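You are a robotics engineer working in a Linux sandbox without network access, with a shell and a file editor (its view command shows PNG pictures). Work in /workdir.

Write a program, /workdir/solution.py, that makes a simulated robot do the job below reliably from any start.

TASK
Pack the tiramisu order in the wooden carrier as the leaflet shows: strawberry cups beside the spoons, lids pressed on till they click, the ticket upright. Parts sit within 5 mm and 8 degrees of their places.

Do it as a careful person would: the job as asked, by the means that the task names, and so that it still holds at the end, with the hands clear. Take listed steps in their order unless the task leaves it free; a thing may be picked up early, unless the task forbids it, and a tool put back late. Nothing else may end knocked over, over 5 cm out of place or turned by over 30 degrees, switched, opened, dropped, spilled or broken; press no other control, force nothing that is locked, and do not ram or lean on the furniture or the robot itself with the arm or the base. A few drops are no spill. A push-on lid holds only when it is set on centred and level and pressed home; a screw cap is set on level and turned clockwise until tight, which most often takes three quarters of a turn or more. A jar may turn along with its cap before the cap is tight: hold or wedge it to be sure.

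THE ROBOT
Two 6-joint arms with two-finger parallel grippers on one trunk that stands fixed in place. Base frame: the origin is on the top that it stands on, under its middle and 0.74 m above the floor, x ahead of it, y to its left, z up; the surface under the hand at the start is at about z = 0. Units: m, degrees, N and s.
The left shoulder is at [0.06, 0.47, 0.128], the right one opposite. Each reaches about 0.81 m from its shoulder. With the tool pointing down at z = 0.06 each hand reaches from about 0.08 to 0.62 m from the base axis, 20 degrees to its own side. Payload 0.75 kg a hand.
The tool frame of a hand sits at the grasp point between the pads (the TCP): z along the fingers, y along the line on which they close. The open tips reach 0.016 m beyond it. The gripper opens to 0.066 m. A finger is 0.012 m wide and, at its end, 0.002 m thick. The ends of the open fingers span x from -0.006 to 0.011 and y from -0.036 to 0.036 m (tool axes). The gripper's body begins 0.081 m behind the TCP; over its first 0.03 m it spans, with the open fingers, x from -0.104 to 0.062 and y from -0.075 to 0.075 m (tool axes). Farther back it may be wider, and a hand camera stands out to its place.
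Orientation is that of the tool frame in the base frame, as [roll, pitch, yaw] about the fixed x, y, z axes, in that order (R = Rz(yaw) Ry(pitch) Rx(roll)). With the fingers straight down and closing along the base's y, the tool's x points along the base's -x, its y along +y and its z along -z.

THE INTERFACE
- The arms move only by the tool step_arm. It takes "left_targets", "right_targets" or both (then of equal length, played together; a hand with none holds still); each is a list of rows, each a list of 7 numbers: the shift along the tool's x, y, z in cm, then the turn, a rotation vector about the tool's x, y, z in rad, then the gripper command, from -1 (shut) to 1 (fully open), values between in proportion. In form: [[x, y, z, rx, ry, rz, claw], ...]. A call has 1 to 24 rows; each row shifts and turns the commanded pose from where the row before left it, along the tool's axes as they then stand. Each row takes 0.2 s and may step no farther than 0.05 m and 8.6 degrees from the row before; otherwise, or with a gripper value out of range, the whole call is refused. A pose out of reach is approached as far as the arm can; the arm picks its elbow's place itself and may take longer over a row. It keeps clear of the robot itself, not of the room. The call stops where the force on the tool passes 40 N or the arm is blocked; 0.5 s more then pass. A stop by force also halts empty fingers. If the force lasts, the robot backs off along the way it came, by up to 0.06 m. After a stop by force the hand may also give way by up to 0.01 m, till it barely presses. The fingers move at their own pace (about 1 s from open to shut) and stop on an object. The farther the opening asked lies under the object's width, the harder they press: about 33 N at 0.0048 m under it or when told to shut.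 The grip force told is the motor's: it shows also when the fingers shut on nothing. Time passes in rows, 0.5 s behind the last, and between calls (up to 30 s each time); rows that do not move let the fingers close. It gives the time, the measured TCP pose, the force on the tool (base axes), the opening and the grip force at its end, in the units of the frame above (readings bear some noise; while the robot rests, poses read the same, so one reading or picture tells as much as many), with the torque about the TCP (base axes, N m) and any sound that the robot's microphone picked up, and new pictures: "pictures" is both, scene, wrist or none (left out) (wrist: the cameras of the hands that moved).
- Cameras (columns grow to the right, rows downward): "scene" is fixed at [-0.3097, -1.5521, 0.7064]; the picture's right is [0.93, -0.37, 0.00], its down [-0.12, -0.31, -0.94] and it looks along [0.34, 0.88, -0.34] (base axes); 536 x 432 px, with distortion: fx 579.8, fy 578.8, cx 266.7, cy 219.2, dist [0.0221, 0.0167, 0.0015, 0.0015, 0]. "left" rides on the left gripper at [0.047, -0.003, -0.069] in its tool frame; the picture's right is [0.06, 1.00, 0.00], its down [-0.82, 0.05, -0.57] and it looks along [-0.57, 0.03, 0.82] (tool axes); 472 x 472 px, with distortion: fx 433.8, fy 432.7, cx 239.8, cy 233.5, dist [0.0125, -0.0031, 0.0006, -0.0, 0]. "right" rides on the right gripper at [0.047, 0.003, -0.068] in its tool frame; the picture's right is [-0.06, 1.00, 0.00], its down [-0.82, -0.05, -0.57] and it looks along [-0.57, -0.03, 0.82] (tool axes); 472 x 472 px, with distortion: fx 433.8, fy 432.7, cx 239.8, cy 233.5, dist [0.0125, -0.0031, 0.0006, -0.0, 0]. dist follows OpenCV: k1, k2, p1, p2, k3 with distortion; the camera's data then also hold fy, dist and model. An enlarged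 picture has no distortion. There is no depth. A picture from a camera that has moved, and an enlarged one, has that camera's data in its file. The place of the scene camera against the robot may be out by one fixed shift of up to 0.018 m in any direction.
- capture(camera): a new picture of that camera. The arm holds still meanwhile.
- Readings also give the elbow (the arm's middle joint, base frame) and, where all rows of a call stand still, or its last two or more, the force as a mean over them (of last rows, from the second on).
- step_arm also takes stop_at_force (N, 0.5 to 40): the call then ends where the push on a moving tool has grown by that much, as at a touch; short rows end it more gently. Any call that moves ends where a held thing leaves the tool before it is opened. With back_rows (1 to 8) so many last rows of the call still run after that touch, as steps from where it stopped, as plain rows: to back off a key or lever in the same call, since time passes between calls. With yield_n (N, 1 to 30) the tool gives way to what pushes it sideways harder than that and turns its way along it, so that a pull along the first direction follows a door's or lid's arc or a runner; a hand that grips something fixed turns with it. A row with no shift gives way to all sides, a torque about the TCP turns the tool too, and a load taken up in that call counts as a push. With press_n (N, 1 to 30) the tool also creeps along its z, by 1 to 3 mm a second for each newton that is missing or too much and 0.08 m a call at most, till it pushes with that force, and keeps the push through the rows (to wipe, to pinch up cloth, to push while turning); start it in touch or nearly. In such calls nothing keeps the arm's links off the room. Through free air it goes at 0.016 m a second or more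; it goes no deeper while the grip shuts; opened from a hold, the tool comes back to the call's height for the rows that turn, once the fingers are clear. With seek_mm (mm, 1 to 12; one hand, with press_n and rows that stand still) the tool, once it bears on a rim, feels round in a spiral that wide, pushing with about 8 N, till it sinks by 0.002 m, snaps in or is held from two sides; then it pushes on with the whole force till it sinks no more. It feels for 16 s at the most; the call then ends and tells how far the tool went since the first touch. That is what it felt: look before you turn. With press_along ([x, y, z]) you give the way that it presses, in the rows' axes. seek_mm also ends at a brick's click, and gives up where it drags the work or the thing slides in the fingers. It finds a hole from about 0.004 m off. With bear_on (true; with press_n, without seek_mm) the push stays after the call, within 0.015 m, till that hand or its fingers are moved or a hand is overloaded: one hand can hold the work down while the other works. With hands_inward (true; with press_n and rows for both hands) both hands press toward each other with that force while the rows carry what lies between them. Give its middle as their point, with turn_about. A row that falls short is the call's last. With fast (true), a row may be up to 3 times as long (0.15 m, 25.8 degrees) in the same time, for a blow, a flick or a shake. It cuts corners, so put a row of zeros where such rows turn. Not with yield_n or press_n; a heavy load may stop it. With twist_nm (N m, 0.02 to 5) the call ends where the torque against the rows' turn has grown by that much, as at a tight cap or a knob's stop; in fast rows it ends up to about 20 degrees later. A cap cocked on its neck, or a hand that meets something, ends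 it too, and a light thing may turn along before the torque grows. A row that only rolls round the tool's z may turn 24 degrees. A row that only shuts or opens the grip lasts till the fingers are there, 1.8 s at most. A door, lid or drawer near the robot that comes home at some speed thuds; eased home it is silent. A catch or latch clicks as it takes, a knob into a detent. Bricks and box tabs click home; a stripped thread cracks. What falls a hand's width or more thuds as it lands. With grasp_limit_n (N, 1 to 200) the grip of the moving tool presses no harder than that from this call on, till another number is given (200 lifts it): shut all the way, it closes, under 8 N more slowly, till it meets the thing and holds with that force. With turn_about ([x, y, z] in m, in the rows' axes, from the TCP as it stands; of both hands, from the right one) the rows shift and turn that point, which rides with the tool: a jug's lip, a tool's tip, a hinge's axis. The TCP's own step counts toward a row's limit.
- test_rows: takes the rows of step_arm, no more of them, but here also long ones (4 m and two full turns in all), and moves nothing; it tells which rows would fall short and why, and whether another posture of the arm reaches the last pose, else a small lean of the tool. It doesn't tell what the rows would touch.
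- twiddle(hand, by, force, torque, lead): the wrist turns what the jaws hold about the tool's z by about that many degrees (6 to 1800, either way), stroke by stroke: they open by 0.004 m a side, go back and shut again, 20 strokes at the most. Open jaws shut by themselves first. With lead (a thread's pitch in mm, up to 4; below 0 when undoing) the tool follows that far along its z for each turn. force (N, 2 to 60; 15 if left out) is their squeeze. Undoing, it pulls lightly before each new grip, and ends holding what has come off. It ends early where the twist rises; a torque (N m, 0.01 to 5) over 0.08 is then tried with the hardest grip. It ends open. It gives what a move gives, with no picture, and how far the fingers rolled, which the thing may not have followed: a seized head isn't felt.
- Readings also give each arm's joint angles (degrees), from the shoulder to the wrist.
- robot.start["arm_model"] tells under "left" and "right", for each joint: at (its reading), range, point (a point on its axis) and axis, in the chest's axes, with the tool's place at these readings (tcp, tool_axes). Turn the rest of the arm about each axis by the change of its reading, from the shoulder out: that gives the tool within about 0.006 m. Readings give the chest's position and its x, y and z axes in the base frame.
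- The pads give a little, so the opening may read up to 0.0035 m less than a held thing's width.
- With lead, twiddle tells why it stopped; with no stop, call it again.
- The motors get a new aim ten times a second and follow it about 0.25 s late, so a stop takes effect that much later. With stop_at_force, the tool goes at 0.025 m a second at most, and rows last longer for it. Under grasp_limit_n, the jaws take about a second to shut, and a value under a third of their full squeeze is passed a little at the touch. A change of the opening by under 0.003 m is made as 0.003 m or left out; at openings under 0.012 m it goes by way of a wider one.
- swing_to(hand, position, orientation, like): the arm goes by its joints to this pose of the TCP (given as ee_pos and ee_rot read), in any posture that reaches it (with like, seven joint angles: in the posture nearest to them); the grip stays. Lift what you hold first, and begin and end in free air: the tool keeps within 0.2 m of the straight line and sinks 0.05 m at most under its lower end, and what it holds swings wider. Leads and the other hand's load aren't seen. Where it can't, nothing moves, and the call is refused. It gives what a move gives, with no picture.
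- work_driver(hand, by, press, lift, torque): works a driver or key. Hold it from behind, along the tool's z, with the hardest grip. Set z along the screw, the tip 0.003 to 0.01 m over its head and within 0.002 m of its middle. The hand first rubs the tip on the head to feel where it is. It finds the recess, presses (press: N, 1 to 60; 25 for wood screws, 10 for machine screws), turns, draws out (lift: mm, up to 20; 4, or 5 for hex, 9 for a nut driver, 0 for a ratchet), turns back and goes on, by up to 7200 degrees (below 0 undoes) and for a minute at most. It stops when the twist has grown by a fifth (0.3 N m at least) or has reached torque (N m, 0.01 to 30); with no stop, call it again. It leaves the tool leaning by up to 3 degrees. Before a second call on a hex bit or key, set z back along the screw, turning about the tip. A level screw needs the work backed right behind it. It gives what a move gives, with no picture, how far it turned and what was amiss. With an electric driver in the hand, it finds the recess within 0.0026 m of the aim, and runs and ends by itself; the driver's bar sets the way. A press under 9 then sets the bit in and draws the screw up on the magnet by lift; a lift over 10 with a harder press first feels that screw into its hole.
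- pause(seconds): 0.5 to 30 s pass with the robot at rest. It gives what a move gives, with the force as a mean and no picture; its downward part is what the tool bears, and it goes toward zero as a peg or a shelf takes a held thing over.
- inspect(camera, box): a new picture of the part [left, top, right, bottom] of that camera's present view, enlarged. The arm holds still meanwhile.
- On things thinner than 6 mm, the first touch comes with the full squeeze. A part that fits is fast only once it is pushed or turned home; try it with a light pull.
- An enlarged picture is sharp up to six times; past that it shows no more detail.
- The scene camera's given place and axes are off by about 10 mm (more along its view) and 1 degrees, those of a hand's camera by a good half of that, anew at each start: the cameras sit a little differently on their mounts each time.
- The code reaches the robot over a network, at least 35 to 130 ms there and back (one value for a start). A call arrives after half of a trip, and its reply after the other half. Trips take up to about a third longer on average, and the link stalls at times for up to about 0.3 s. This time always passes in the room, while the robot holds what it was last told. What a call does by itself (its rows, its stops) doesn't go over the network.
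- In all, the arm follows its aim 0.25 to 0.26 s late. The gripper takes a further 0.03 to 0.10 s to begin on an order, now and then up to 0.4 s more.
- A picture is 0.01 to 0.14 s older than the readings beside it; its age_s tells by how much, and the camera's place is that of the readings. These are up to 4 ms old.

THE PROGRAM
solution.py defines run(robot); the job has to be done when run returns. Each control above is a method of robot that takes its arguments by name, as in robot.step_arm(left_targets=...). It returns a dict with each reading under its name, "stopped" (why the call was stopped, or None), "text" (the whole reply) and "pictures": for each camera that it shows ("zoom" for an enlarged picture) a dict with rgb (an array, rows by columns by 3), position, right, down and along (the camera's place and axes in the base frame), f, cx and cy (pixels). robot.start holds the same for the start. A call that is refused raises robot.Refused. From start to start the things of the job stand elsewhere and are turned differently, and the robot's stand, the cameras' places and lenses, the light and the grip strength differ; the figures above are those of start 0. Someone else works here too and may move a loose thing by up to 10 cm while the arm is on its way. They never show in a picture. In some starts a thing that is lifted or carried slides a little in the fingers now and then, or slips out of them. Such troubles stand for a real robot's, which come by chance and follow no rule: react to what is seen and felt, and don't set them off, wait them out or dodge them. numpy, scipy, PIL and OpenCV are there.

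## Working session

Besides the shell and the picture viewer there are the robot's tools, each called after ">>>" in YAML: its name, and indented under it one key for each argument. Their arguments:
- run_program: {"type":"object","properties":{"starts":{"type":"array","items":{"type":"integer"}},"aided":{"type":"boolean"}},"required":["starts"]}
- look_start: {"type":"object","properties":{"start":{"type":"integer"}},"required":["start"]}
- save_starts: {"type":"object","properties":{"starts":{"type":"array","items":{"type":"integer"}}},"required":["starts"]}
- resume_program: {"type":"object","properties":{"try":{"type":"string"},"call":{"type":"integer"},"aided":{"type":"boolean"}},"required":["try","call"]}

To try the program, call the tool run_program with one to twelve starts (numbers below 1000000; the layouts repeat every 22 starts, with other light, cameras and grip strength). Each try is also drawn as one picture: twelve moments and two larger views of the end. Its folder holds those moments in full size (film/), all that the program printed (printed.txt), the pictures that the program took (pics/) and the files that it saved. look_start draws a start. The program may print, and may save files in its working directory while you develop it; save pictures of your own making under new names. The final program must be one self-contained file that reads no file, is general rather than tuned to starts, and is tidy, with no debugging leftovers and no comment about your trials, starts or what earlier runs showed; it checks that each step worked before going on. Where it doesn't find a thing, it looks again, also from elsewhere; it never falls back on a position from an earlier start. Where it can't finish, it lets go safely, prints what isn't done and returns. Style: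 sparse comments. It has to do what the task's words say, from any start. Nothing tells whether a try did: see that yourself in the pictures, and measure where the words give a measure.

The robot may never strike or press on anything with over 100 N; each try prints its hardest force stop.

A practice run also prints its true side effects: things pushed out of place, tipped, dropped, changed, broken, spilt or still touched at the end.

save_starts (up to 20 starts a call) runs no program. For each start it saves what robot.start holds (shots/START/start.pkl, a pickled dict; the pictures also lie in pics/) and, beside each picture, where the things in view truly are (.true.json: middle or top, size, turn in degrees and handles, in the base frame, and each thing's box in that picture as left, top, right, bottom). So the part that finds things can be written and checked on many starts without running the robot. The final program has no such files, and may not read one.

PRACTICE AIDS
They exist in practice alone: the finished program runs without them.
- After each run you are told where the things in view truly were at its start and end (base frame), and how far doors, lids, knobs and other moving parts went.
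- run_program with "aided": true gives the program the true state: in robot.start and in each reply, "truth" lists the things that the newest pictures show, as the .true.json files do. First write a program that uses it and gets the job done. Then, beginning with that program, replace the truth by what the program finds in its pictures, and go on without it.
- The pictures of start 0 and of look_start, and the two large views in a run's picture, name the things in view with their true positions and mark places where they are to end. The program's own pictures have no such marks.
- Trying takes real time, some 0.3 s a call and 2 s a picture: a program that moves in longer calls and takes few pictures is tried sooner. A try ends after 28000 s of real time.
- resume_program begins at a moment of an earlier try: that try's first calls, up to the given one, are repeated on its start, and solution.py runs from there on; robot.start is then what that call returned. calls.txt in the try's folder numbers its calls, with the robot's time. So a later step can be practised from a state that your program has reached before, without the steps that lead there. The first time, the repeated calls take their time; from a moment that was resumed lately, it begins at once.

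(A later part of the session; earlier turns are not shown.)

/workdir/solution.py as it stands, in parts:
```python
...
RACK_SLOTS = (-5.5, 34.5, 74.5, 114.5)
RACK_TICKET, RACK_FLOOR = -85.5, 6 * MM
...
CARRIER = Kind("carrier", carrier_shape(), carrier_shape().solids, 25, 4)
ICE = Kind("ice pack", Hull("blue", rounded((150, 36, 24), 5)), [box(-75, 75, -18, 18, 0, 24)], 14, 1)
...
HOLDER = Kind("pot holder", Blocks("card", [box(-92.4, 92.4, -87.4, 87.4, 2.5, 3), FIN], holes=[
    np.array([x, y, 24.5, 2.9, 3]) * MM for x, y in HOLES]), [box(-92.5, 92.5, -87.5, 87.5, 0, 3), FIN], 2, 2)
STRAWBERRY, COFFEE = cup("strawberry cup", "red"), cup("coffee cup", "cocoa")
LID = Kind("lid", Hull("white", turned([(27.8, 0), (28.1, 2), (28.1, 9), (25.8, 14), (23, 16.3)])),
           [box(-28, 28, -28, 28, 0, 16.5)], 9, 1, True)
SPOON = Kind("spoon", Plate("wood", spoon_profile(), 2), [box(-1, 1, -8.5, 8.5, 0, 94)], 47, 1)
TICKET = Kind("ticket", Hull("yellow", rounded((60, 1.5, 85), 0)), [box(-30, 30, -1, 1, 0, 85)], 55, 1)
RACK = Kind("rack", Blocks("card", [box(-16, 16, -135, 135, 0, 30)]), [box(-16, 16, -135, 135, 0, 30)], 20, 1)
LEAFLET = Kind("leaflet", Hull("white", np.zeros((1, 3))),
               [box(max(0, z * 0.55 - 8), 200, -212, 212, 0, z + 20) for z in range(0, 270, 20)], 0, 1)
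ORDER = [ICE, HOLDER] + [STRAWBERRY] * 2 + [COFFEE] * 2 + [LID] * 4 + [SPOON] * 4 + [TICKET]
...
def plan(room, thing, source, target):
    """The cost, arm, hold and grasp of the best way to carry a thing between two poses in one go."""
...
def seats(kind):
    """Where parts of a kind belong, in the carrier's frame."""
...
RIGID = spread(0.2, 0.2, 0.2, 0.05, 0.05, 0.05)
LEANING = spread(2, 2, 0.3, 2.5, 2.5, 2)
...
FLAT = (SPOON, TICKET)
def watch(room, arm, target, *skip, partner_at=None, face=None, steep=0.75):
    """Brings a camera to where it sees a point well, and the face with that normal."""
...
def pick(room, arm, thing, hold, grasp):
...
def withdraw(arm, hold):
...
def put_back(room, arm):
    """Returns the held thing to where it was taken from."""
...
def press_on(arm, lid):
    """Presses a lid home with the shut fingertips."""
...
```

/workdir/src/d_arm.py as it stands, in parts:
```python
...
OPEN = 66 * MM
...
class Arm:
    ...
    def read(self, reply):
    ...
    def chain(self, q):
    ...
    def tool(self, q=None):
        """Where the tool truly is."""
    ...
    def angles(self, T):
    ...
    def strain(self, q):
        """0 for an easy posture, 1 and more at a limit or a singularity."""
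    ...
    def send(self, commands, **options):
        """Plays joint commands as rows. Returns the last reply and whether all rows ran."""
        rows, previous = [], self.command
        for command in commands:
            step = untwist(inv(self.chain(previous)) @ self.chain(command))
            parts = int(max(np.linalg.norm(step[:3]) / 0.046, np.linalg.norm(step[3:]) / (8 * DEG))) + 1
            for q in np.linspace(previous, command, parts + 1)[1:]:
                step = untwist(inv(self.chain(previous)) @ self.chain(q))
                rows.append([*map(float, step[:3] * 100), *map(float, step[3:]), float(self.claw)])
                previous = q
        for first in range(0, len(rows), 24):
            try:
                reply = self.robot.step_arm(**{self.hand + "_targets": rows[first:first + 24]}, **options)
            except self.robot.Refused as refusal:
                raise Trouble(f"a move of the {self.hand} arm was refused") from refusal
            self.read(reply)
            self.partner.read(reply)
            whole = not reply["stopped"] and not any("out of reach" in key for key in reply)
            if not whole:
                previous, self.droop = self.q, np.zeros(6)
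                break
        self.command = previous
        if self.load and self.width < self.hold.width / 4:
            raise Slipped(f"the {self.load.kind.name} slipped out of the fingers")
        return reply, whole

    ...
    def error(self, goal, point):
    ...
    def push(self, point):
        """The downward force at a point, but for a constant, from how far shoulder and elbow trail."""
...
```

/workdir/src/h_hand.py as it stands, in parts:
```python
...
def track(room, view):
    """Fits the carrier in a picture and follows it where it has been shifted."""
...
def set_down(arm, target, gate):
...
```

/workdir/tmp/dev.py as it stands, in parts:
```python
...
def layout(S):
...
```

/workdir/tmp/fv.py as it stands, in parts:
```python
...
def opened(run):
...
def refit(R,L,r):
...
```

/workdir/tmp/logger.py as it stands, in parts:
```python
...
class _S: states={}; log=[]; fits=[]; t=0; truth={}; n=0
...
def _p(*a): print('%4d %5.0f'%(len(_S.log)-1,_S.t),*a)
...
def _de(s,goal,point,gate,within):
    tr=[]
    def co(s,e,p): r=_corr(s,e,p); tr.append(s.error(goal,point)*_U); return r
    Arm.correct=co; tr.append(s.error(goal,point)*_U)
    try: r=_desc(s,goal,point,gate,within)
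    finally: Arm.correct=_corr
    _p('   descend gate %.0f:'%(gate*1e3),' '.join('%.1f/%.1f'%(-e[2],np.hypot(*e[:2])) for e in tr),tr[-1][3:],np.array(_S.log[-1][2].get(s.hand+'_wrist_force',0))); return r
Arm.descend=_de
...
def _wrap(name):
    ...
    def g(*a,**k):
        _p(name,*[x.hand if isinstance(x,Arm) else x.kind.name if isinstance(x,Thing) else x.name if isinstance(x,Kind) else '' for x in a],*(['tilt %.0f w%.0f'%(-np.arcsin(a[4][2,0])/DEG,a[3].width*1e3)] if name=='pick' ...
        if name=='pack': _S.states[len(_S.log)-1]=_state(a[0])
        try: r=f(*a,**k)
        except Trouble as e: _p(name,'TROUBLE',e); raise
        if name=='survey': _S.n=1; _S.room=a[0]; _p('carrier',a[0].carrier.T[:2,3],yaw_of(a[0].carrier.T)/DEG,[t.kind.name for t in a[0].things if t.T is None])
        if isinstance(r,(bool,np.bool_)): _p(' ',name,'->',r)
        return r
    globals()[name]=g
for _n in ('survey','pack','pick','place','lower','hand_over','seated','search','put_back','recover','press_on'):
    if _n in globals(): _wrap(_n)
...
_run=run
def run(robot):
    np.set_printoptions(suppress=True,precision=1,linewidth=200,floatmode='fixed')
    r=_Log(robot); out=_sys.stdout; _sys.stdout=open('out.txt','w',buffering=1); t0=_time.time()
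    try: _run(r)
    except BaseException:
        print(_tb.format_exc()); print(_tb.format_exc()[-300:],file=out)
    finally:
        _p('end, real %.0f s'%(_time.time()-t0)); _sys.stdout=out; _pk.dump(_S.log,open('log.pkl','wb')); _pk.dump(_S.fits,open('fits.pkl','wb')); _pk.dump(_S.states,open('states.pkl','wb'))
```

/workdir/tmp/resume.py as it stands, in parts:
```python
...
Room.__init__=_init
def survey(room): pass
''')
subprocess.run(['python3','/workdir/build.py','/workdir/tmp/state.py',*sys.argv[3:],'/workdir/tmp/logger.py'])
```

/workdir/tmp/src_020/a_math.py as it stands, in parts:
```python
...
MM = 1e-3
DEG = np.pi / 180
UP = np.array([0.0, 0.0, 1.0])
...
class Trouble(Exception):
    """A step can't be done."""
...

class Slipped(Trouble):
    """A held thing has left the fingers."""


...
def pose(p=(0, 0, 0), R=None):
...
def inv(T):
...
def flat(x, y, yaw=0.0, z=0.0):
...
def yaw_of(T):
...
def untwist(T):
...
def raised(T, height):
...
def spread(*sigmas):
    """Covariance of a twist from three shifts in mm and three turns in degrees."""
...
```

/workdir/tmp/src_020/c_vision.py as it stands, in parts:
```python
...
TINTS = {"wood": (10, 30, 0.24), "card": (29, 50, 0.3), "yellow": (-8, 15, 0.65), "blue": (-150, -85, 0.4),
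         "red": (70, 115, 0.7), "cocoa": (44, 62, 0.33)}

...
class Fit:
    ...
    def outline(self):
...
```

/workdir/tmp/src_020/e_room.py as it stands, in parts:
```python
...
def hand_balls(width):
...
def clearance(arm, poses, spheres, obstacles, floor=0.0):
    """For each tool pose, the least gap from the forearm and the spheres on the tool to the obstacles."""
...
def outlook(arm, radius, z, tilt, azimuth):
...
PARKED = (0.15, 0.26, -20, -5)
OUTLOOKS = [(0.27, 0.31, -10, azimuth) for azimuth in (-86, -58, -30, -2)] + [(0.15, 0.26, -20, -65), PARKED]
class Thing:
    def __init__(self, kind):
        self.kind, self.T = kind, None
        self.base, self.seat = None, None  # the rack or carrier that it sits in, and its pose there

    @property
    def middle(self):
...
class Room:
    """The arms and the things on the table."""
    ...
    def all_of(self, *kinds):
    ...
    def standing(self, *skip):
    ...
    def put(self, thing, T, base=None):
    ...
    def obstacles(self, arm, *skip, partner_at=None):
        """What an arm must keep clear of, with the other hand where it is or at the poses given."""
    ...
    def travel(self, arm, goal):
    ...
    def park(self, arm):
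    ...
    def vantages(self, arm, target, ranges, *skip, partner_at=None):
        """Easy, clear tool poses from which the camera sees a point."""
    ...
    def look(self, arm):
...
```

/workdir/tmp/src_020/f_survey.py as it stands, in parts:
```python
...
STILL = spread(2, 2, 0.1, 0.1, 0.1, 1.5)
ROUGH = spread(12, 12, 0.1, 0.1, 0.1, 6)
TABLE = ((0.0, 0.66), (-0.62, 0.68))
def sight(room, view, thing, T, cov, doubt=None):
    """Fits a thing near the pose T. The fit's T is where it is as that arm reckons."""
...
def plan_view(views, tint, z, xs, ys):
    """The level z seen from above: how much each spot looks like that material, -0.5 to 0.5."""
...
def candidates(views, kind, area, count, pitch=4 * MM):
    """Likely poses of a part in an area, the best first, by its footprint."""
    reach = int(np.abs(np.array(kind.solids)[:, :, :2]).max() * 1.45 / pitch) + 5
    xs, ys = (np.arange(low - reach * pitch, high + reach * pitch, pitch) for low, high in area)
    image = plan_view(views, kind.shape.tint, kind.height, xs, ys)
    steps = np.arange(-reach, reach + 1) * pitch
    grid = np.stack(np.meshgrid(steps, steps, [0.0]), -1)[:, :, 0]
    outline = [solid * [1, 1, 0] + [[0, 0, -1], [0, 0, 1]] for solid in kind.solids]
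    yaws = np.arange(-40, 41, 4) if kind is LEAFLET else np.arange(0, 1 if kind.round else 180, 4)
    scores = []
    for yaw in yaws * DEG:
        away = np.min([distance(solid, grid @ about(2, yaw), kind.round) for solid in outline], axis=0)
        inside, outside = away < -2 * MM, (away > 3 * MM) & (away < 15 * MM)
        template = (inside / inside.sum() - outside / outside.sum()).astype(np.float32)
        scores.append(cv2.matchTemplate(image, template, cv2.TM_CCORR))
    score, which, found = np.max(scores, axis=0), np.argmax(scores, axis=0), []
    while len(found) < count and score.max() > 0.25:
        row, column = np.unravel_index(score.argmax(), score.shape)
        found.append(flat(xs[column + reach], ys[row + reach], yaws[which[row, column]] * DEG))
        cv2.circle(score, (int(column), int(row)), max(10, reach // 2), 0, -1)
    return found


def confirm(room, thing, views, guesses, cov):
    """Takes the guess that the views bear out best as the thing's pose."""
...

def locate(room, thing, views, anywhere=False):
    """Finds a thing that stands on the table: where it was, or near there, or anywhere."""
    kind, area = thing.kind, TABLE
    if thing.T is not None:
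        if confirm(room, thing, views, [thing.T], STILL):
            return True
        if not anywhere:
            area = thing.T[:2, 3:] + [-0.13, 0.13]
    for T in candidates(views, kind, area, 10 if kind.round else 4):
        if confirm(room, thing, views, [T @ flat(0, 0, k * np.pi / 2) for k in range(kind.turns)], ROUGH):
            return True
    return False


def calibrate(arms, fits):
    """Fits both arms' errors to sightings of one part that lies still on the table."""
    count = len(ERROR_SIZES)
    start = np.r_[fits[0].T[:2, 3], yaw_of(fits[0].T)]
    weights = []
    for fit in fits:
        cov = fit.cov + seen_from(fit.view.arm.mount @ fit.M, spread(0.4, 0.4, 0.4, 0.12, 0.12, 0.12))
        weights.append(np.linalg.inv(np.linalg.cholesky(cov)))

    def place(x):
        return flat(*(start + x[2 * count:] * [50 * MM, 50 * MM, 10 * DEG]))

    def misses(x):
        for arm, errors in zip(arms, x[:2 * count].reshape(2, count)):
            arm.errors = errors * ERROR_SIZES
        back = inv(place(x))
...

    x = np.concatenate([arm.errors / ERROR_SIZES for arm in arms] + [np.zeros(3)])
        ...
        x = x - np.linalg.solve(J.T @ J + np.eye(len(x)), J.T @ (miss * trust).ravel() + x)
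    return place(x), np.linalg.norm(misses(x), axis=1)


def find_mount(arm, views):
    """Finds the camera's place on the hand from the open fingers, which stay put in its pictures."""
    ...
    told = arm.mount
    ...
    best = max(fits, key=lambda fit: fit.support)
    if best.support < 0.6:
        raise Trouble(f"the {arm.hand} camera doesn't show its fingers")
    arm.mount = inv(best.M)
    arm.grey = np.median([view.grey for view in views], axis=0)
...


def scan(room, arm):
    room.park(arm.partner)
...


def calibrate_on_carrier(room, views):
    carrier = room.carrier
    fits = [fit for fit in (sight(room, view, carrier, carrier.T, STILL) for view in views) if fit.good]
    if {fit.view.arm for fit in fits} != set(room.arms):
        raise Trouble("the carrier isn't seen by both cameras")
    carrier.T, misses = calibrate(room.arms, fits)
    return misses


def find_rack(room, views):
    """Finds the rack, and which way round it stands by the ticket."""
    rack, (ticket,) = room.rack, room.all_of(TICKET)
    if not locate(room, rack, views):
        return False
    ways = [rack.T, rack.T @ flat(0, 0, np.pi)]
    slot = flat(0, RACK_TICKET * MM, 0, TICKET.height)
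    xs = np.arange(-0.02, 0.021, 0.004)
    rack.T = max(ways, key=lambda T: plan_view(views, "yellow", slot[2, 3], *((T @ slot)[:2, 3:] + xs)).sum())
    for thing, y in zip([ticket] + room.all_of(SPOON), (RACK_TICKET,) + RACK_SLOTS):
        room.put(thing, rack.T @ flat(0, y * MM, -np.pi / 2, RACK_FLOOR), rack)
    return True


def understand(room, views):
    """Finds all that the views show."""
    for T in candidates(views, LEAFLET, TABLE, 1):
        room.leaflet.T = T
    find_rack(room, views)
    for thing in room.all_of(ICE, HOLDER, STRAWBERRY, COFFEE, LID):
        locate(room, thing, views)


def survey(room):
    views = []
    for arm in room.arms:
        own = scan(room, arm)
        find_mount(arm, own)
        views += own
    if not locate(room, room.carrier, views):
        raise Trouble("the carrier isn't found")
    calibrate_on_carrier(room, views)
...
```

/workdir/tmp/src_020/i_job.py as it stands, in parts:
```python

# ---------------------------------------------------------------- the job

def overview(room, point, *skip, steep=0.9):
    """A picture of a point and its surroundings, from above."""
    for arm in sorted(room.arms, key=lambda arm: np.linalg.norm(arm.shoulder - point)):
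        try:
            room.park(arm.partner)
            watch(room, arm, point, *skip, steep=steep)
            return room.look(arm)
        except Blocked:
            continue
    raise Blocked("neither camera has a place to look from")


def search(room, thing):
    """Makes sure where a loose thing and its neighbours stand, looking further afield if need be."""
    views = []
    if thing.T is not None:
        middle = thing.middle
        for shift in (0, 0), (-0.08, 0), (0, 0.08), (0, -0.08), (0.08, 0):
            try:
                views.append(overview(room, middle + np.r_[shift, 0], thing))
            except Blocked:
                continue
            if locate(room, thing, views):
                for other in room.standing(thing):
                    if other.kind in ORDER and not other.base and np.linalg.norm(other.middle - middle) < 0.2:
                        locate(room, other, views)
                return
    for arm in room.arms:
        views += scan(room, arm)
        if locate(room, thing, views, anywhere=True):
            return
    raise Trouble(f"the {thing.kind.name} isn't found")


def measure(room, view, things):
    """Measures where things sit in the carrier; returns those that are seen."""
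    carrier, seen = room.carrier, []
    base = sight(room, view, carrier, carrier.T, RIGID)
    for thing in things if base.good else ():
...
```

```bash
cd /workdir; python3 - <<'E'
import sys; sys.path.insert(0,'tmp'); from ed import *
sub('src/d_arm.py','''        if self.load and self.width < self.hold.width / 4:
''','''        if self.load and (self.width < self.hold.width / 4 or "left the tool" in str(reply["stopped"])):
''')
sub('src/c_vision.py','''"red": (70, 115, 0.7), "cocoa": (44, 62, 0.33)}''','''"red": (70, 115, 0.7), "cocoa": (44, 62, 0.33), "wood or card": (10, 50, 0.24)}''')
sub('src/f_survey.py','''plan_view(views, kind.shape.tint, kind.height, xs, ys)''','''plan_view(views, "wood or card" if kind is CARRIER else kind.shape.tint, kind.height, xs, ys)''')
cut('src/f_survey.py','def locate(','def calibrate(','''def orient_rack(room, views, before):
    """Settles which way round the rack stands: as it did before, or else by the ticket."""
    rack = room.rack
    ways = [rack.T, rack.T @ flat(0, 0, np.pi)]
    if before is not None:
        return room.put(rack, max(ways, key=lambda T: T[:3, 0] @ before[:3, 0]))
    slot = flat(0, RACK_TICKET * MM, 0, TICKET.height)
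    xs = np.arange(-0.02, 0.021, 0.004)
    rack.T = max(ways, key=lambda T: plan_view(views, "yellow", slot[2, 3], *((T @ slot)[:2, 3:] + xs)).sum())
    for thing, y in zip(room.all_of(TICKET) + room.all_of(SPOON), (RACK_TICKET,) + RACK_SLOTS):
        room.put(thing, rack.T @ flat(0, y * MM, -np.pi / 2, RACK_FLOOR), rack)


def locate(room, thing, views, anywhere=False):
    """Finds a thing that stands on the table: where it was, or near there, or anywhere."""
    kind, before = thing.kind, thing.T
    if before is not None and confirm(room, thing, views, [before], STILL):
        return True
    area = TABLE if anywhere or before is None else before[:2, 3:] + [-0.13, 0.13]
    for T in candidates(views, kind, area, 10 if kind.round else 4):
        if confirm(room, thing, views, [T @ flat(0, 0, k * np.pi / 2) for k in range(kind.turns)], ROUGH):
            if kind is RACK:
                orient_rack(room, views, before)
            return True
    return False


''')
cut('src/f_survey.py','def scan(','def calibrate_on_carrier','''def scan(room, arm, outlooks=OUTLOOKS):
    room.park(arm.partner)
    views = []
    for place in outlooks:
        room.travel(arm, outlook(arm, *place))
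        views.append(room.look(arm))
    return views


''')
cut('src/f_survey.py','def calibrate_on_carrier',None,'''def calibrate_on_carrier(room, views):
    """Calibrates the arms, if both cameras have seen the carrier."""
    carrier = room.carrier
    fits = [fit for fit in (sight(room, view, carrier, carrier.T, STILL) for view in views) if fit.good]
    if {fit.view.arm for fit in fits} != set(room.arms):
        return False
    carrier.T = calibrate(room.arms, fits)
    return True


def understand(room, views, doubt):
    """Finds all that the views show, given how far the arms' reckoning may be off."""
    for arm in room.arms:
        arm.doubt = doubt
    for T in candidates(views, LEAFLET, TABLE, 1):
        room.leaflet.T = T
    for thing in room.all_of(RACK, ICE, HOLDER, STRAWBERRY, COFFEE, LID):
        locate(room, thing, views)
    return room.leaflet.T is not None and room.rack.T is not None


def circle_carrier(room, arm, views):
    """Pictures of the carrier from postures unlike those of the views so far."""
    poses = room.vantages(arm, room.carrier.middle, (0.26, 0.32), room.carrier)
    seen, more = [view.q for view in views if view.arm is arm], []
    for _ in range(min(5, len(poses))):
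        seen.append(arm.angles(poses[np.linalg.norm(arm.angles(poses)[:, None] - seen, axis=2).min(1).argmax()]))
        try:
            room.travel(arm, arm.tool(seen[-1]))
        except Blocked:
            continue
        more.append(room.look(arm))
    room.park(arm)
    return more


def survey(room):
    """Finds the things on the table and calibrates both arms on the carrier."""
    views = []
    for outlooks in OUTLOOKS, OTHER_OUTLOOKS:
        for arm in room.arms:
            views += scan(room, arm, outlooks)
            if arm.grey is None:
                find_mount(arm, [view for view in views if view.arm is arm])
        calibrated = (arm.grey is not None and locate(room, room.carrier, views)
                      and calibrate_on_carrier(room, views))
        if calibrated and understand(room, views, spread(3, 3, 3, 0.8, 0.8, 0.8)):
            break
    if not calibrated:
        raise Trouble("the carrier isn't found")
    for arm in room.arms[::-1]:
        views += circle_carrier(room, arm, views)
    calibrate_on_carrier(room, views)
    understand(room, views, spread(1.2, 1.2, 1.2, 0.3, 0.3, 0.3))
''')
sub('src/f_survey.py','''    return place(x), np.linalg.norm(misses(x), axis=1)
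''','''    misses(x)
    return place(x)
''')
sub('src/f_survey.py','''    if best.support < 0.6:
        raise Trouble(f"the {arm.hand} camera doesn't show its fingers")
''','''    if best.support < 0.5:
        return
''')
sub('src/f_survey.py','''calibrated = (arm.grey is not None and locate(room, room.carrier, views)
                      and calibrate_on_carrier(room, views))''','''calibrated = (all(arm.grey is not None for arm in room.arms) and locate(room, room.carrier, views)
                      and calibrate_on_carrier(room, views))''')
sub('src/f_survey.py','''raise Trouble("the carrier isn't found")''','''raise Trouble("the cameras don't find their fingers and the carrier")''')
sub('src/e_room.py','''PARKED]

''','''PARKED]
OTHER_OUTLOOKS = [(0.3, 0.3, 8, azimuth) for azimuth in (-72, -44, -16, 12)] + [(0.17, 0.27, -20, -35), PARKED]

''')
open('src/i_job.py','w').write('''
# ---------------------------------------------------------------- the job

TRIES = 5


def overview(room, point, *skip, steep=0.9):
    """A picture of a point and its surroundings, or None if no camera gets to see it."""
    for arm in sorted(room.arms, key=lambda arm: np.linalg.norm(arm.shoulder - point)):
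        try:
            room.park(arm.partner)
            watch(room, arm, point, *skip, steep=steep)
            return room.look(arm)
        except Blocked:
            continue
    return None


def search(room, thing):
    """Makes sure where a thing on the table and its neighbours stand, looking further afield if need be."""
    views = []
    if thing.T is not None:
        middle, contents = thing.middle, [other for other in room.things if other.base is thing]
        for shift in (0, 0), (-0.08, 0), (0, 0.08), (0, -0.08), (0.08, 0):
            view = overview(room, middle + np.r_[shift, 0], thing, *contents)
            views += [view] if view else []
            if view and locate(room, thing, views):
                for other in room.standing(thing):
                    if other.kind in ORDER and not other.base and np.linalg.norm(other.middle - middle) < 0.2:
                        locate(room, other, views)
                return True
    for outlooks, arm in itertools.product((OUTLOOKS, OTHER_OUTLOOKS), room.arms):
        views += scan(room, arm, outlooks)
        if locate(room, thing, views, anywhere=True):
            return True
    return False


def require(room, thing):
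    if not search(room, thing):
        raise Lost(f"the {thing.kind.name} isn't found")


def measure(room, view, things):
    """Measures where things sit in the carrier; returns those that are seen on their seats."""
    base, seen = track(room, view), []
    for thing in things if base.good else ():
        cov = LEANING if thing.kind in FLAT else spread(2.5, 2.5, 0.5, 0.3, 0.3, 1)
        fit = sight(room, view, thing, base.T @ thing.seat, cov, RIGID)
        middle = pose(UP * thing.kind.height)
        off = untwist(inv(fit.guess @ middle) @ fit.M @ middle)
        if fit.good and np.linalg.norm(off[:3]) < 5 * MM and np.linalg.norm(off[3:]) < 8 * DEG:
            room.put(thing, room.carrier.T @ inv(base.T) @ fit.T, room.carrier)
            seen.append(thing)
    return seen


def check(room, thing, *views):
    """Looks whether a thing sits where it was put, and where the cups stand now."""
    T, things = thing.T, [thing]
    if thing.kind.round:
        things += [cup for cup in room.all_of(STRAWBERRY, COFFEE) if cup.base and cup is not thing]
    later = (overview(room, thing.middle, thing, room.carrier, steep=steep) for steep in (0.9, 0.65, 0.4))
    thing.seen_home = any(view and thing in measure(room, view, things) for view in itertools.chain(views, later))
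    if not thing.seen_home:
        room.put(thing, flat(*T[:2, 3], yaw_of(T)))
        if search(room, thing):
            raise Trouble(f"the {thing.kind.name} has left its seat")
        room.put(thing, T, room.carrier)


def bring(room, thing, seat):
    """Carries a thing to its seat, presses it on if it is a lid, and checks it."""
    if thing.kind is LID:
        cup = min(room.all_of(STRAWBERRY, COFFEE), key=lambda cup: np.linalg.norm((cup.seat - seat)[:2, 3]))
        seat = flat(*cup.seat[:2, 3], 0, seat[2, 3])
    _, arm, hold, grasp = plan(room, thing, thing.T, room.carrier.T @ seat)
    if not arm:
        raise Trouble(f"the {thing.kind.name} can't be brought to its place")
    room.park(arm.partner)
    pick(room, arm, thing, hold, grasp)
    arm.clicked = False
    place(room, arm, seat)
    if thing.kind is LID and not press_on(arm, thing):
        raise Trouble("a lid didn't click")
    check(room, thing, *[room.look(arm.partner)] if thing.kind in FLAT else [])


def recover(room, seat, trouble):
    """Empties the hands after a trouble, and notes where a thing that slipped is likely to be."""
    for arm in room.arms:
        if arm.load and not isinstance(trouble, Slipped):
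            try:
                put_back(room, arm)
            except Slipped:
                pass
        if arm.load:
            thing, T, home = arm.load, arm.tool() @ arm.grip, room.carrier.T @ seat
            withdraw(arm, arm.hold)
            if np.linalg.norm((T - home)[:2, 3]) < 0.01:
                room.put(thing, home, room.carrier)
            elif np.linalg.norm((T - thing.T)[:2, 3]) > 0.01:
                room.put(thing, flat(*T[:2, 3], yaw_of(T)))


def pack(room, kind, seat):
    """Fills a seat with the handiest thing of its kind, trying anew after a trouble."""
    carrier = room.carrier
    if kind in FLAT and room.rack.T is None:
        require(room, room.rack)
    things = [thing for thing in room.all_of(kind) if thing.base is not carrier]
    thing = min(things, key=lambda t: np.inf if t.T is None else plan(room, t, t.T, carrier.T @ seat)[0])
    for attempt in range(1, TRIES + 1):
        try:
            if attempt > 1:
                require(room, carrier)
            if thing.base is carrier:
                check(room, thing)
                if kind is not LID:
                    return
            elif attempt > 1 or not thing.base:
                require(room, thing.base or thing)
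            return bring(room, thing, seat)
        except Trouble as trouble:
            if attempt == TRIES or isinstance(trouble, Lost):
                raise
            recover(room, seat, trouble)


def let_go(room, arm):
    """Empties a hand: the thing goes back where it came from, or else down where it is."""
    try:
        put_back(room, arm)
    except Trouble:
        if arm.load:
            T = arm.tool() @ arm.grip
            set_down(arm, raised(T, -T[2, 3]), 0.005)


def run(robot):
    room = Room(robot)
    steps = [(kind, seat) for kind in dict.fromkeys(ORDER) for seat in seats(kind)]
    try:
        survey(room)
        while steps:
            pack(room, *steps[0])
            del steps[0]
    except Trouble as trouble:
        print(f"Stopped, as {trouble}. Not packed: {', '.join(kind.name for kind, _ in steps)}.")
    for thing in room.things:
        if thing.base is room.carrier and not thing.seen_home:
            print(f"Not confirmed: that the {thing.kind.name} sits in its place.")
    for arm in room.arms:
        try:
            if arm.load:
                let_go(room, arm)
            room.park(arm)
        except Trouble as trouble:
            print(f"The {arm.hand} arm isn't parked, as {trouble}.")
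''')
sub('src/a_math.py','''class Slipped(''','''class Lost(Trouble):
    """A thing isn't seen anywhere."""


class Slipped(''')
sub('src/e_room.py','''its pose there
''','''its pose there
        self.seen_home = False
''')
sub('tmp/logger.py',"('survey','pack','pick','place','lower','hand_over','seated','search','put_back','recover','press_on')","('survey','pack','pick','place','lower','check','search','put_back','recover','press_on','track')")
sub('tmp/logger.py',"""        _p(name,*[x.hand""","""        if name not in ('track','lower','place'): _p(name,*[x.hand""")
sub('tmp/logger.py',"        if isinstance(r,(bool,np.bool_))","        if name=='check' and not a[1].seen_home: _p('UNSEEN')\n        if isinstance(r,(bool,np.bool_))")
sub('tmp/logger.py',"tr.append(s.error(goal,point)*_U); return r","tr.append(s.error(goal,point)*_U); ps.append(s.push(point)); return r")
sub('tmp/logger.py',"    tr=[]\n","    tr=[]; ps=[s.push(point)]\n")
sub('tmp/logger.py',"' '.join('%.1f/%.1f'%(-e[2],np.hypot(*e[:2])) for e in tr),tr[-1][3:],np.array(_S.log[-1][2].get(s.hand+'_wrist_force',0)))","' '.join('%.1f/%.1f'%(-e[2],np.hypot(*e[:2]))+('!%.0f'%(p-np.median(ps)) if abs(p-np.median(ps))>2.5 else '') for e,p in zip(tr,ps)),tr[-1][3:])")
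sub('tmp/logger.py',"    try: _run(r)\n","    import builtins\n    def pr(*a): builtins.print(*a); builtins.print(*a,file=out)\n    globals()['print']=lambda *a,**k: builtins.print(*a,**k) if k or _sys._getframe(1).f_code.co_name=='_p' else pr(*a)\n    try: _run(r)\n")
sub('tmp/logger.py',"print(_tb.format_exc()); print(","print(_tb.format_exc(),flush=True); print(")
sub('tmp/resume.py',"def survey(room): pass","def survey(room): pass\n_pack=pack\ndef pack(room,kind,seat):\n    if not any(t.base is room.carrier and np.linalg.norm((t.seat-seat)[:3,3])<.01 for t in room.all_of(kind)): _pack(room,kind,seat)")
E
python3 build.py tmp/logger.py; python3 - <<'E'
exec(open('/workdir/tmp/dev.py').read())
R=layout(0)
for a in R.arms: print([round(float(a.strain(a.angles(outlook(a,*o)))),2) for o in OUTLOOKS+OTHER_OUTLOOKS])
for a in R.arms:
    for o in OTHER_OUTLOOKS: print(a.hand,o,clearance(a,outlook(a,*o)[None],hand_balls(OPEN),R.obstacles(a)))
E
cat > tmp/undef.py <<'E'
import ast,builtins,sys,re
src=open('/workdir/solution.py').read(); t=ast.parse(src)
d={n.id for n in ast.walk(t) if isinstance(n,ast.Name) and isinstance(n.ctx,(ast.Store,ast.Del))}|{n.name for n in ast.walk(t) if isinstance(n,(ast.FunctionDef,ast.ClassDef,ast.ExceptHandler))}|{n.arg for n in ast.walk(t) if isinstance(n,ast.arg)}|{(a.asname or a.name) for n in ast.walk(t) if isinstance(n,(ast.Import,ast.ImportFrom)) for a in n.names}
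print('undefined',{n.id for n in ast.walk(t) if isinstance(n,ast.Name)}-d-set(dir(builtins)))
print('used once',[x for x in d if x and len(re.findall(r'\b'+x+r'\b',src))==1])
print('long',[i+1 for i,l in enumerate(src.splitlines()) if len(l)>120][:10])
E
python3 build.py; python3 tmp/undef.py; python3 build.py tmp/logger.py
```

```text
[0.35, 0.35, 0.35, 0.35, 0.4, 0.4, 0.0, 0.0, 0.0, 0.0, 0.48, 0.4]
[0.35, 0.35, 0.35, 0.35, 0.4, 0.4, 0.0, 0.0, 0.0, 0.0, 0.48, 0.4]
left (0.3, 0.3, 8, -72) [0.04]
left (0.3, 0.3, 8, -44) [0.04]
left (0.3, 0.3, 8, -16) [0.04]
left (0.3, 0.3, 8, 12) [0.04]
left (0.17, 0.27, -20, -35) [0.04]
left (0.15, 0.26, -20, -5) [0.04]
right (0.3, 0.3, 8, -72) [0.04]
right (0.3, 0.3, 8, -44) [0.04]
right (0.3, 0.3, 8, -16) [0.04]
right (0.3, 0.3, 8, 12) [0.04]
right (0.17, 0.27, -20, -35) [0.04]
right (0.15, 0.26, -20, -5) [0.04]
undefined set()
used once ['wrap']
long []
```

```bash
cd /workdir; cat > tmp/t31.py <<'E'
exec(open('/workdir/tmp/fv.py').read().split("if __name__")[0])
for run in sys.argv[1:]:
    R,L,F=opened(run); own=[]; far=[]
    for n,r in enumerate(F):
        if r['kind']=='carrier' and r['i']>55:
            f=refit(R,L,r); (own if r['width']<.06 else far).append((round(f.support,2),f.count,len(f.outline()[0]),n))
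    print(run,'free',[(float(a),b,c,d) for a,b,c,d in sorted(far)[:5]],'min count',min(x[1] for x in far)); print('   own',[(float(a),b) for a,b,c,d in own])
E
python3 tmp/t31.py 020_start1 020_start5 018_start3 017_start0
```

```text
020_start1 free [(0.75, 122, 238, 286), (0.85, 175, 303, 294), (0.89, 72, 122, 318), (0.93, 167, 307, 272), (0.94, 209, 360, 310)] min count 45
   own [(1.0, 10), (0.0, 0), (0.0, 0), (0.0, 0), (1.0, 78), (1.0, 36), (1.0, 38), (1.0, 8), (0.96, 44), (1.0, 16), (1.0, 18), (1.0, 19), (0.92, 87), (1.0, 32), (1.0, 37), (0.81, 42), (0.47, 16)]
020_start5 free [(0.84, 189, 402, 154), (0.88, 134, 286, 319), (0.88, 275, 494, 167), (0.9, 28, 40, 292), (0.91, 177, 307, 195)] min count 28
   own [(1.0, 10), (0.0, 0), (0.0, 0), (0.0, 0), (1.0, 70), (1.0, 14), (0.95, 18), (0.93, 14), (0.9, 52), (1.0, 12), (0.98, 50), (1.0, 32), (1.0, 32), (1.0, 56), (0.94, 15), (0.98, 39), (0.95, 39)]
018_start3 free [(0.81, 119, 268, 185), (0.88, 264, 466, 147), (0.89, 122, 227, 243), (0.9, 148, 257, 192), (0.9, 157, 271, 259)] min count 81
   own [(1.0, 43), (0.0, 0), (0.97, 35), (1.0, 148), (1.0, 47), (1.0, 76), (1.0, 59), (1.0, 65), (1.0, 15), (1.0, 46), (0.0, 0), (0.0, 0), (0.0, 0), (0.0, 0), (0.94, 46)]
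017_start0 free [(0.84, 297, 566, 163), (0.9, 43, 99, 190), (0.91, 274, 609, 141), (0.96, 249, 455, 154), (0.99, 194, 395, 150)] min count 43
   own [(1.0, 25), (0.0, 0), (0.0, 0), (1.0, 23), (1.0, 104), (0.92, 12), (1.0, 116)]
```

>>> run_program:
  starts: [1,2,7,8]
  aided: true

```text
start 1: the program ran to its end; ended at 1006 s after 727 calls; force stops 0; side effects: none; picture: runs/021_start1/film.png
truly, at the start (base frame, m): wooden dessert carrier middle [0.36, 0.068, 0.02], turned -175.0 degrees; ice pack middle [0.268, 0.539, 0.012], turned -97.0 degrees; card pot holder middle [0.271, 0.315, 0.029], turned -103.0 degrees; coffee tiramisu cup middle [0.14, -0.035, 0.03], turned -154.0 degrees; strawberry tiramisu cup middle [0.187, -0.237, 0.03], turned 122.0 degrees; coffee tiramisu cup middle [0.331, -0.115, 0.03], turned 14.0 degrees; strawberry tiramisu cup middle [0.304, -0.22, 0.03], turned 91.0 degrees; wooden dessert spoon middle [0.503, 0.465, 0.053], turned -90.0 degrees; wooden dessert spoon middle [0.503, 0.425, 0.053], turned -90.0 degrees; wooden dessert spoon middle [0.497, 0.385, 0.053], turned -90.0 degrees; wooden dessert spoon middle [0.503, 0.345, 0.053], turned -90.0 degrees; order ticket middle [0.502, 0.265, 0.049], turned -90.0 degrees; domed lid middle [0.24, -0.374, 0.008], turned 111.0 degrees; domed lid middle [0.367, -0.368, 0.008], turned 106.0 degrees; domed lid middle [0.447, -0.129, 0.008], turned 115.0 degrees; domed lid middle [0.422, -0.229, 0.008], turned -13.0 degrees
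truly, at the end (base frame, m): wooden dessert carrier middle [0.36, 0.069, 0.02], turned -175.0 degrees; card pot holder middle [0.37, 0.077, 0.06], turned 5.0 degrees; coffee tiramisu cup middle [0.416, 0.033, 0.035], turned -104.0 degrees; strawberry tiramisu cup middle [0.323, 0.12, 0.035], turned 127.0 degrees; strawberry tiramisu cup middle [0.332, 0.027, 0.035], turned 110.0 degrees; wooden dessert spoon middle [0.265, 0.005, 0.055], turned -175.0 degrees; wooden dessert spoon middle [0.261, 0.048, 0.055], turned -174.0 degrees; wooden dessert spoon middle [0.259, 0.088, 0.055], turned -174.0 degrees; wooden dessert spoon middle [0.254, 0.125, 0.055], turned -175.0 degrees; order ticket middle [0.379, -0.028, 0.062], turned -175.0 degrees; domed lid middle [0.332, 0.027, 0.066], turned 145.0 degrees; domed lid middle [0.323, 0.12, 0.066], turned -166.0 degrees; domed lid middle [0.416, 0.033, 0.066], turned -9.0 degrees

start 2: the program ran to its end; ended at 896 s after 582 calls; force stops 0; side effects: none; picture: runs/021_start2/film.png
truly, at the start (base frame, m): wooden dessert carrier middle [0.347, 0.07, 0.02], turned -90.0 degrees; ice pack middle [0.292, 0.588, 0.012], turned 2.0 degrees; card pot holder middle [0.281, 0.342, 0.029], turned -69.0 degrees; coffee tiramisu cup middle [0.295, -0.092, 0.03], turned -135.0 degrees; strawberry tiramisu cup middle [0.171, -0.188, 0.03], turned 94.0 degrees; coffee tiramisu cup middle [0.387, -0.12, 0.03], turned -125.0 degrees; strawberry tiramisu cup middle [0.25, -0.215, 0.03], turned -124.0 degrees; wooden dessert spoon middle [0.502, 0.465, 0.053], turned -90.0 degrees; wooden dessert spoon middle [0.502, 0.425, 0.053], turned -90.0 degrees; wooden dessert spoon middle [0.497, 0.385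, 0.053], turned -90.0 degrees; wooden dessert spoon middle [0.502, 0.345, 0.053], turned -90.0 degrees; order ticket middle [0.501, 0.265, 0.049], turned -90.0 degrees; domed lid middle [0.196, -0.367, 0.008], turned 55.0 degrees; domed lid middle [0.327, -0.422, 0.008], turned 140.0 degrees; domed lid middle [0.468, -0.123, 0.008], turned -77.0 degrees; domed lid middle [0.381, -0.3, 0.008], turned -4.0 degrees
truly, at the end (base frame, m): wooden dessert carrier middle [0.347, 0.071, 0.02], turned -90.0 degrees; card pot holder middle [0.34, 0.081, 0.06], turned -90.0 degrees; coffee tiramisu cup middle [0.386, 0.124, 0.035], turned -49.0 degrees; strawberry tiramisu cup middle [0.291, 0.04, 0.035], turned 68.0 degrees; coffee tiramisu cup middle [0.291, 0.122, 0.035], turned -155.0 degrees; strawberry tiramisu cup middle [0.389, 0.039, 0.035], turned -94.0 degrees; wooden dessert spoon middle [0.502, 0.465, 0.053], turned -90.0 degrees; wooden dessert spoon middle [0.502, 0.425, 0.053], turned -90.0 degrees; wooden dessert spoon middle [0.497, 0.385, 0.053], turned -90.0 degrees; wooden dessert spoon middle [0.502, 0.345, 0.053], turned -90.0 degrees; order ticket middle [0.501, 0.265, 0.049], turned -90.0 degrees; domed lid middle [0.196, -0.367, 0.008], turned 55.0 degrees; domed lid middle [0.386, 0.124, 0.066], turned 124.0 degrees; domed lid middle [0.389, 0.039, 0.066], turned -15.0 degrees; domed lid middle [0.291, 0.04, 0.066], turned 14.0 degrees; bread tray middle [0.255, -0.81, 0.015], turned -90.0 degrees
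Stopped, as the right arm is held up. Not packed: lid, spoon, spoon, spoon, spoon, ticket.

start 7: the program ran to its end; ended at 1212 s after 899 calls; force stops 0; side effects: none; picture: runs/021_start7/film.png
truly, at the start (base frame, m): wooden dessert carrier middle [0.316, 0.09, 0.02], turned -92.0 degrees; ice pack middle [0.474, 0.524, 0.012], turned -176.0 degrees; card pot holder middle [0.254, 0.366, 0.029], turned 178.0 degrees; coffee tiramisu cup middle [0.263, -0.105, 0.03], turned 74.0 degrees; strawberry tiramisu cup middle [0.202, -0.192, 0.03], turned 90.0 degrees; coffee tiramisu cup middle [0.377, -0.075, 0.03], turned -38.0 degrees; strawberry tiramisu cup middle [0.29, -0.191, 0.03], turned 42.0 degrees; wooden dessert spoon middle [0.502, 0.465, 0.053], turned -90.0 degrees; wooden dessert spoon middle [0.502, 0.425, 0.053], turned -90.0 degrees; wooden dessert spoon middle [0.497, 0.385, 0.053], turned -90.0 degrees; wooden dessert spoon middle [0.502, 0.345, 0.053], turned -90.0 degrees; order ticket middle [0.501, 0.265, 0.049], turned -90.0 degrees; domed lid middle [0.122, -0.318, 0.008], turned -135.0 degrees; domed lid middle [0.433, -0.328, 0.008], turned 5.0 degrees; domed lid middle [0.474, -0.068, 0.008], turned 89.0 degrees; domed lid middle [0.429, -0.219, 0.008], turned 174.0 degrees
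truly, at the end (base frame, m): wooden dessert carrier middle [0.316, 0.09, 0.02], turned -92.0 degrees; card pot holder middle [0.309, 0.101, 0.06], turned 88.0 degrees; coffee tiramisu cup middle [0.263, 0.146, 0.035], turned 102.0 degrees; strawberry tiramisu cup middle [0.26, 0.061, 0.035], turned 72.0 degrees; strawberry tiramisu cup middle [0.355, 0.058, 0.035], turned -66.0 degrees; wooden dessert spoon middle [0.364, -0.012, 0.055], turned -92.0 degrees; wooden dessert spoon middle [0.326, -0.011, 0.055], turned -92.0 degrees; wooden dessert spoon middle [0.283, -0.009, 0.055], turned -93.0 degrees; wooden dessert spoon middle [0.247, -0.007, 0.055], turned -92.0 degrees; order ticket middle [0.412, 0.095, 0.063], turned -92.0 degrees; domed lid middle [0.263, 0.146, 0.066], turned 44.0 degrees; domed lid middle [0.361, 0.141, 0.066], turned 62.0 degrees; domed lid middle [0.355, 0.058, 0.066], turned 56.0 degrees; domed lid middle [0.26, 0.061, 0.066], turned -174.0 degrees

start 8: the program ran to its end; ended at 853 s after 579 calls; force stops 0; side effects: none; picture: runs/021_start8/film.png
truly, at the start (base frame, m): wooden dessert carrier middle [0.319, 0.066, 0.02], turned -84.0 degrees; ice pack middle [0.279, 0.536, 0.012], turned 113.0 degrees; card pot holder middle [0.254, 0.306, 0.029], turned -94.0 degrees; coffee tiramisu cup middle [0.134, -0.011, 0.03], turned -67.0 degrees; strawberry tiramisu cup middle [0.128, -0.147, 0.03], turned -24.0 degrees; coffee tiramisu cup middle [0.227, -0.124, 0.03], turned 32.0 degrees; strawberry tiramisu cup middle [0.326, -0.119, 0.03], turned 17.0 degrees; wooden dessert spoon middle [0.452, 0.465, 0.053], turned -90.0 degrees; wooden dessert spoon middle [0.452, 0.425, 0.053], turned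 -90.0 degrees; wooden dessert spoon middle [0.447, 0.385, 0.053], turned -90.0 degrees; wooden dessert spoon middle [0.452, 0.345, 0.053], turned -90.0 degrees; order ticket middle [0.451, 0.265, 0.049], turned -90.0 degrees; domed lid middle [0.178, -0.285, 0.008], turned -130.0 degrees; domed lid middle [0.335, -0.424, 0.008], turned -36.0 degrees; domed lid middle [0.425, -0.139, 0.008], turned 172.0 degrees; domed lid middle [0.396, -0.313, 0.008], turned -174.0 degrees
truly, at the end (base frame, m): wooden dessert carrier middle [0.319, 0.066, 0.02], turned -84.0 degrees; card pot holder middle [0.311, 0.076, 0.06], turned -84.0 degrees; strawberry tiramisu cup middle [0.266, 0.028, 0.035], turned -62.0 degrees; coffee tiramisu cup middle [0.257, 0.115, 0.035], turned 24.0 degrees; strawberry tiramisu cup middle [0.364, 0.038, 0.035], turned -22.0 degrees; wooden dessert spoon middle [0.511, 0.497, 0.001], turned -63.0 degrees; wooden dessert spoon middle [0.452, 0.425, 0.053], turned -90.0 degrees; wooden dessert spoon middle [0.447, 0.385, 0.053], turned -90.0 degrees; wooden dessert spoon middle [0.452, 0.345, 0.053], turned -90.0 degrees; order ticket middle [0.451, 0.265, 0.049], turned -90.0 degrees; domed lid middle [0.266, 0.028, 0.066], turned -138.0 degrees; domed lid middle [0.257, 0.115, 0.066], turned 41.0 degrees; domed lid middle [0.364, 0.038, 0.066], turned 156.0 degrees; domed lid middle [0.353, 0.124, 0.066], turned 162.0 degrees
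Stopped, as the left arm has no clear way. Not packed: spoon, spoon, spoon, spoon, ticket.
```

```bash
cd /workdir; ls; ls runs | tail -20; wc -l src/*.py
```

```text
build.py
pics
runs
shots
solution.py
src
start0
tmp
013_start0
013_start1
013_start17
013_start3
013_start6
014_start0
015_start0
016_start0
017_start0
018_start0
018_start3
019_start3
020_start1
020_start2
020_start5
020_start7
021_start1
021_start2
021_start7
021_start8
  140 src/a_math.py
  192 src/b_shapes.py
   49 src/b_things.py
  203 src/c_vision.py
  222 src/d_arm.py
  217 src/e_room.py
  229 src/f_survey.py
   79 src/g_plan.py
  172 src/h_hand.py
  159 src/i_job.py
 1662 total
```

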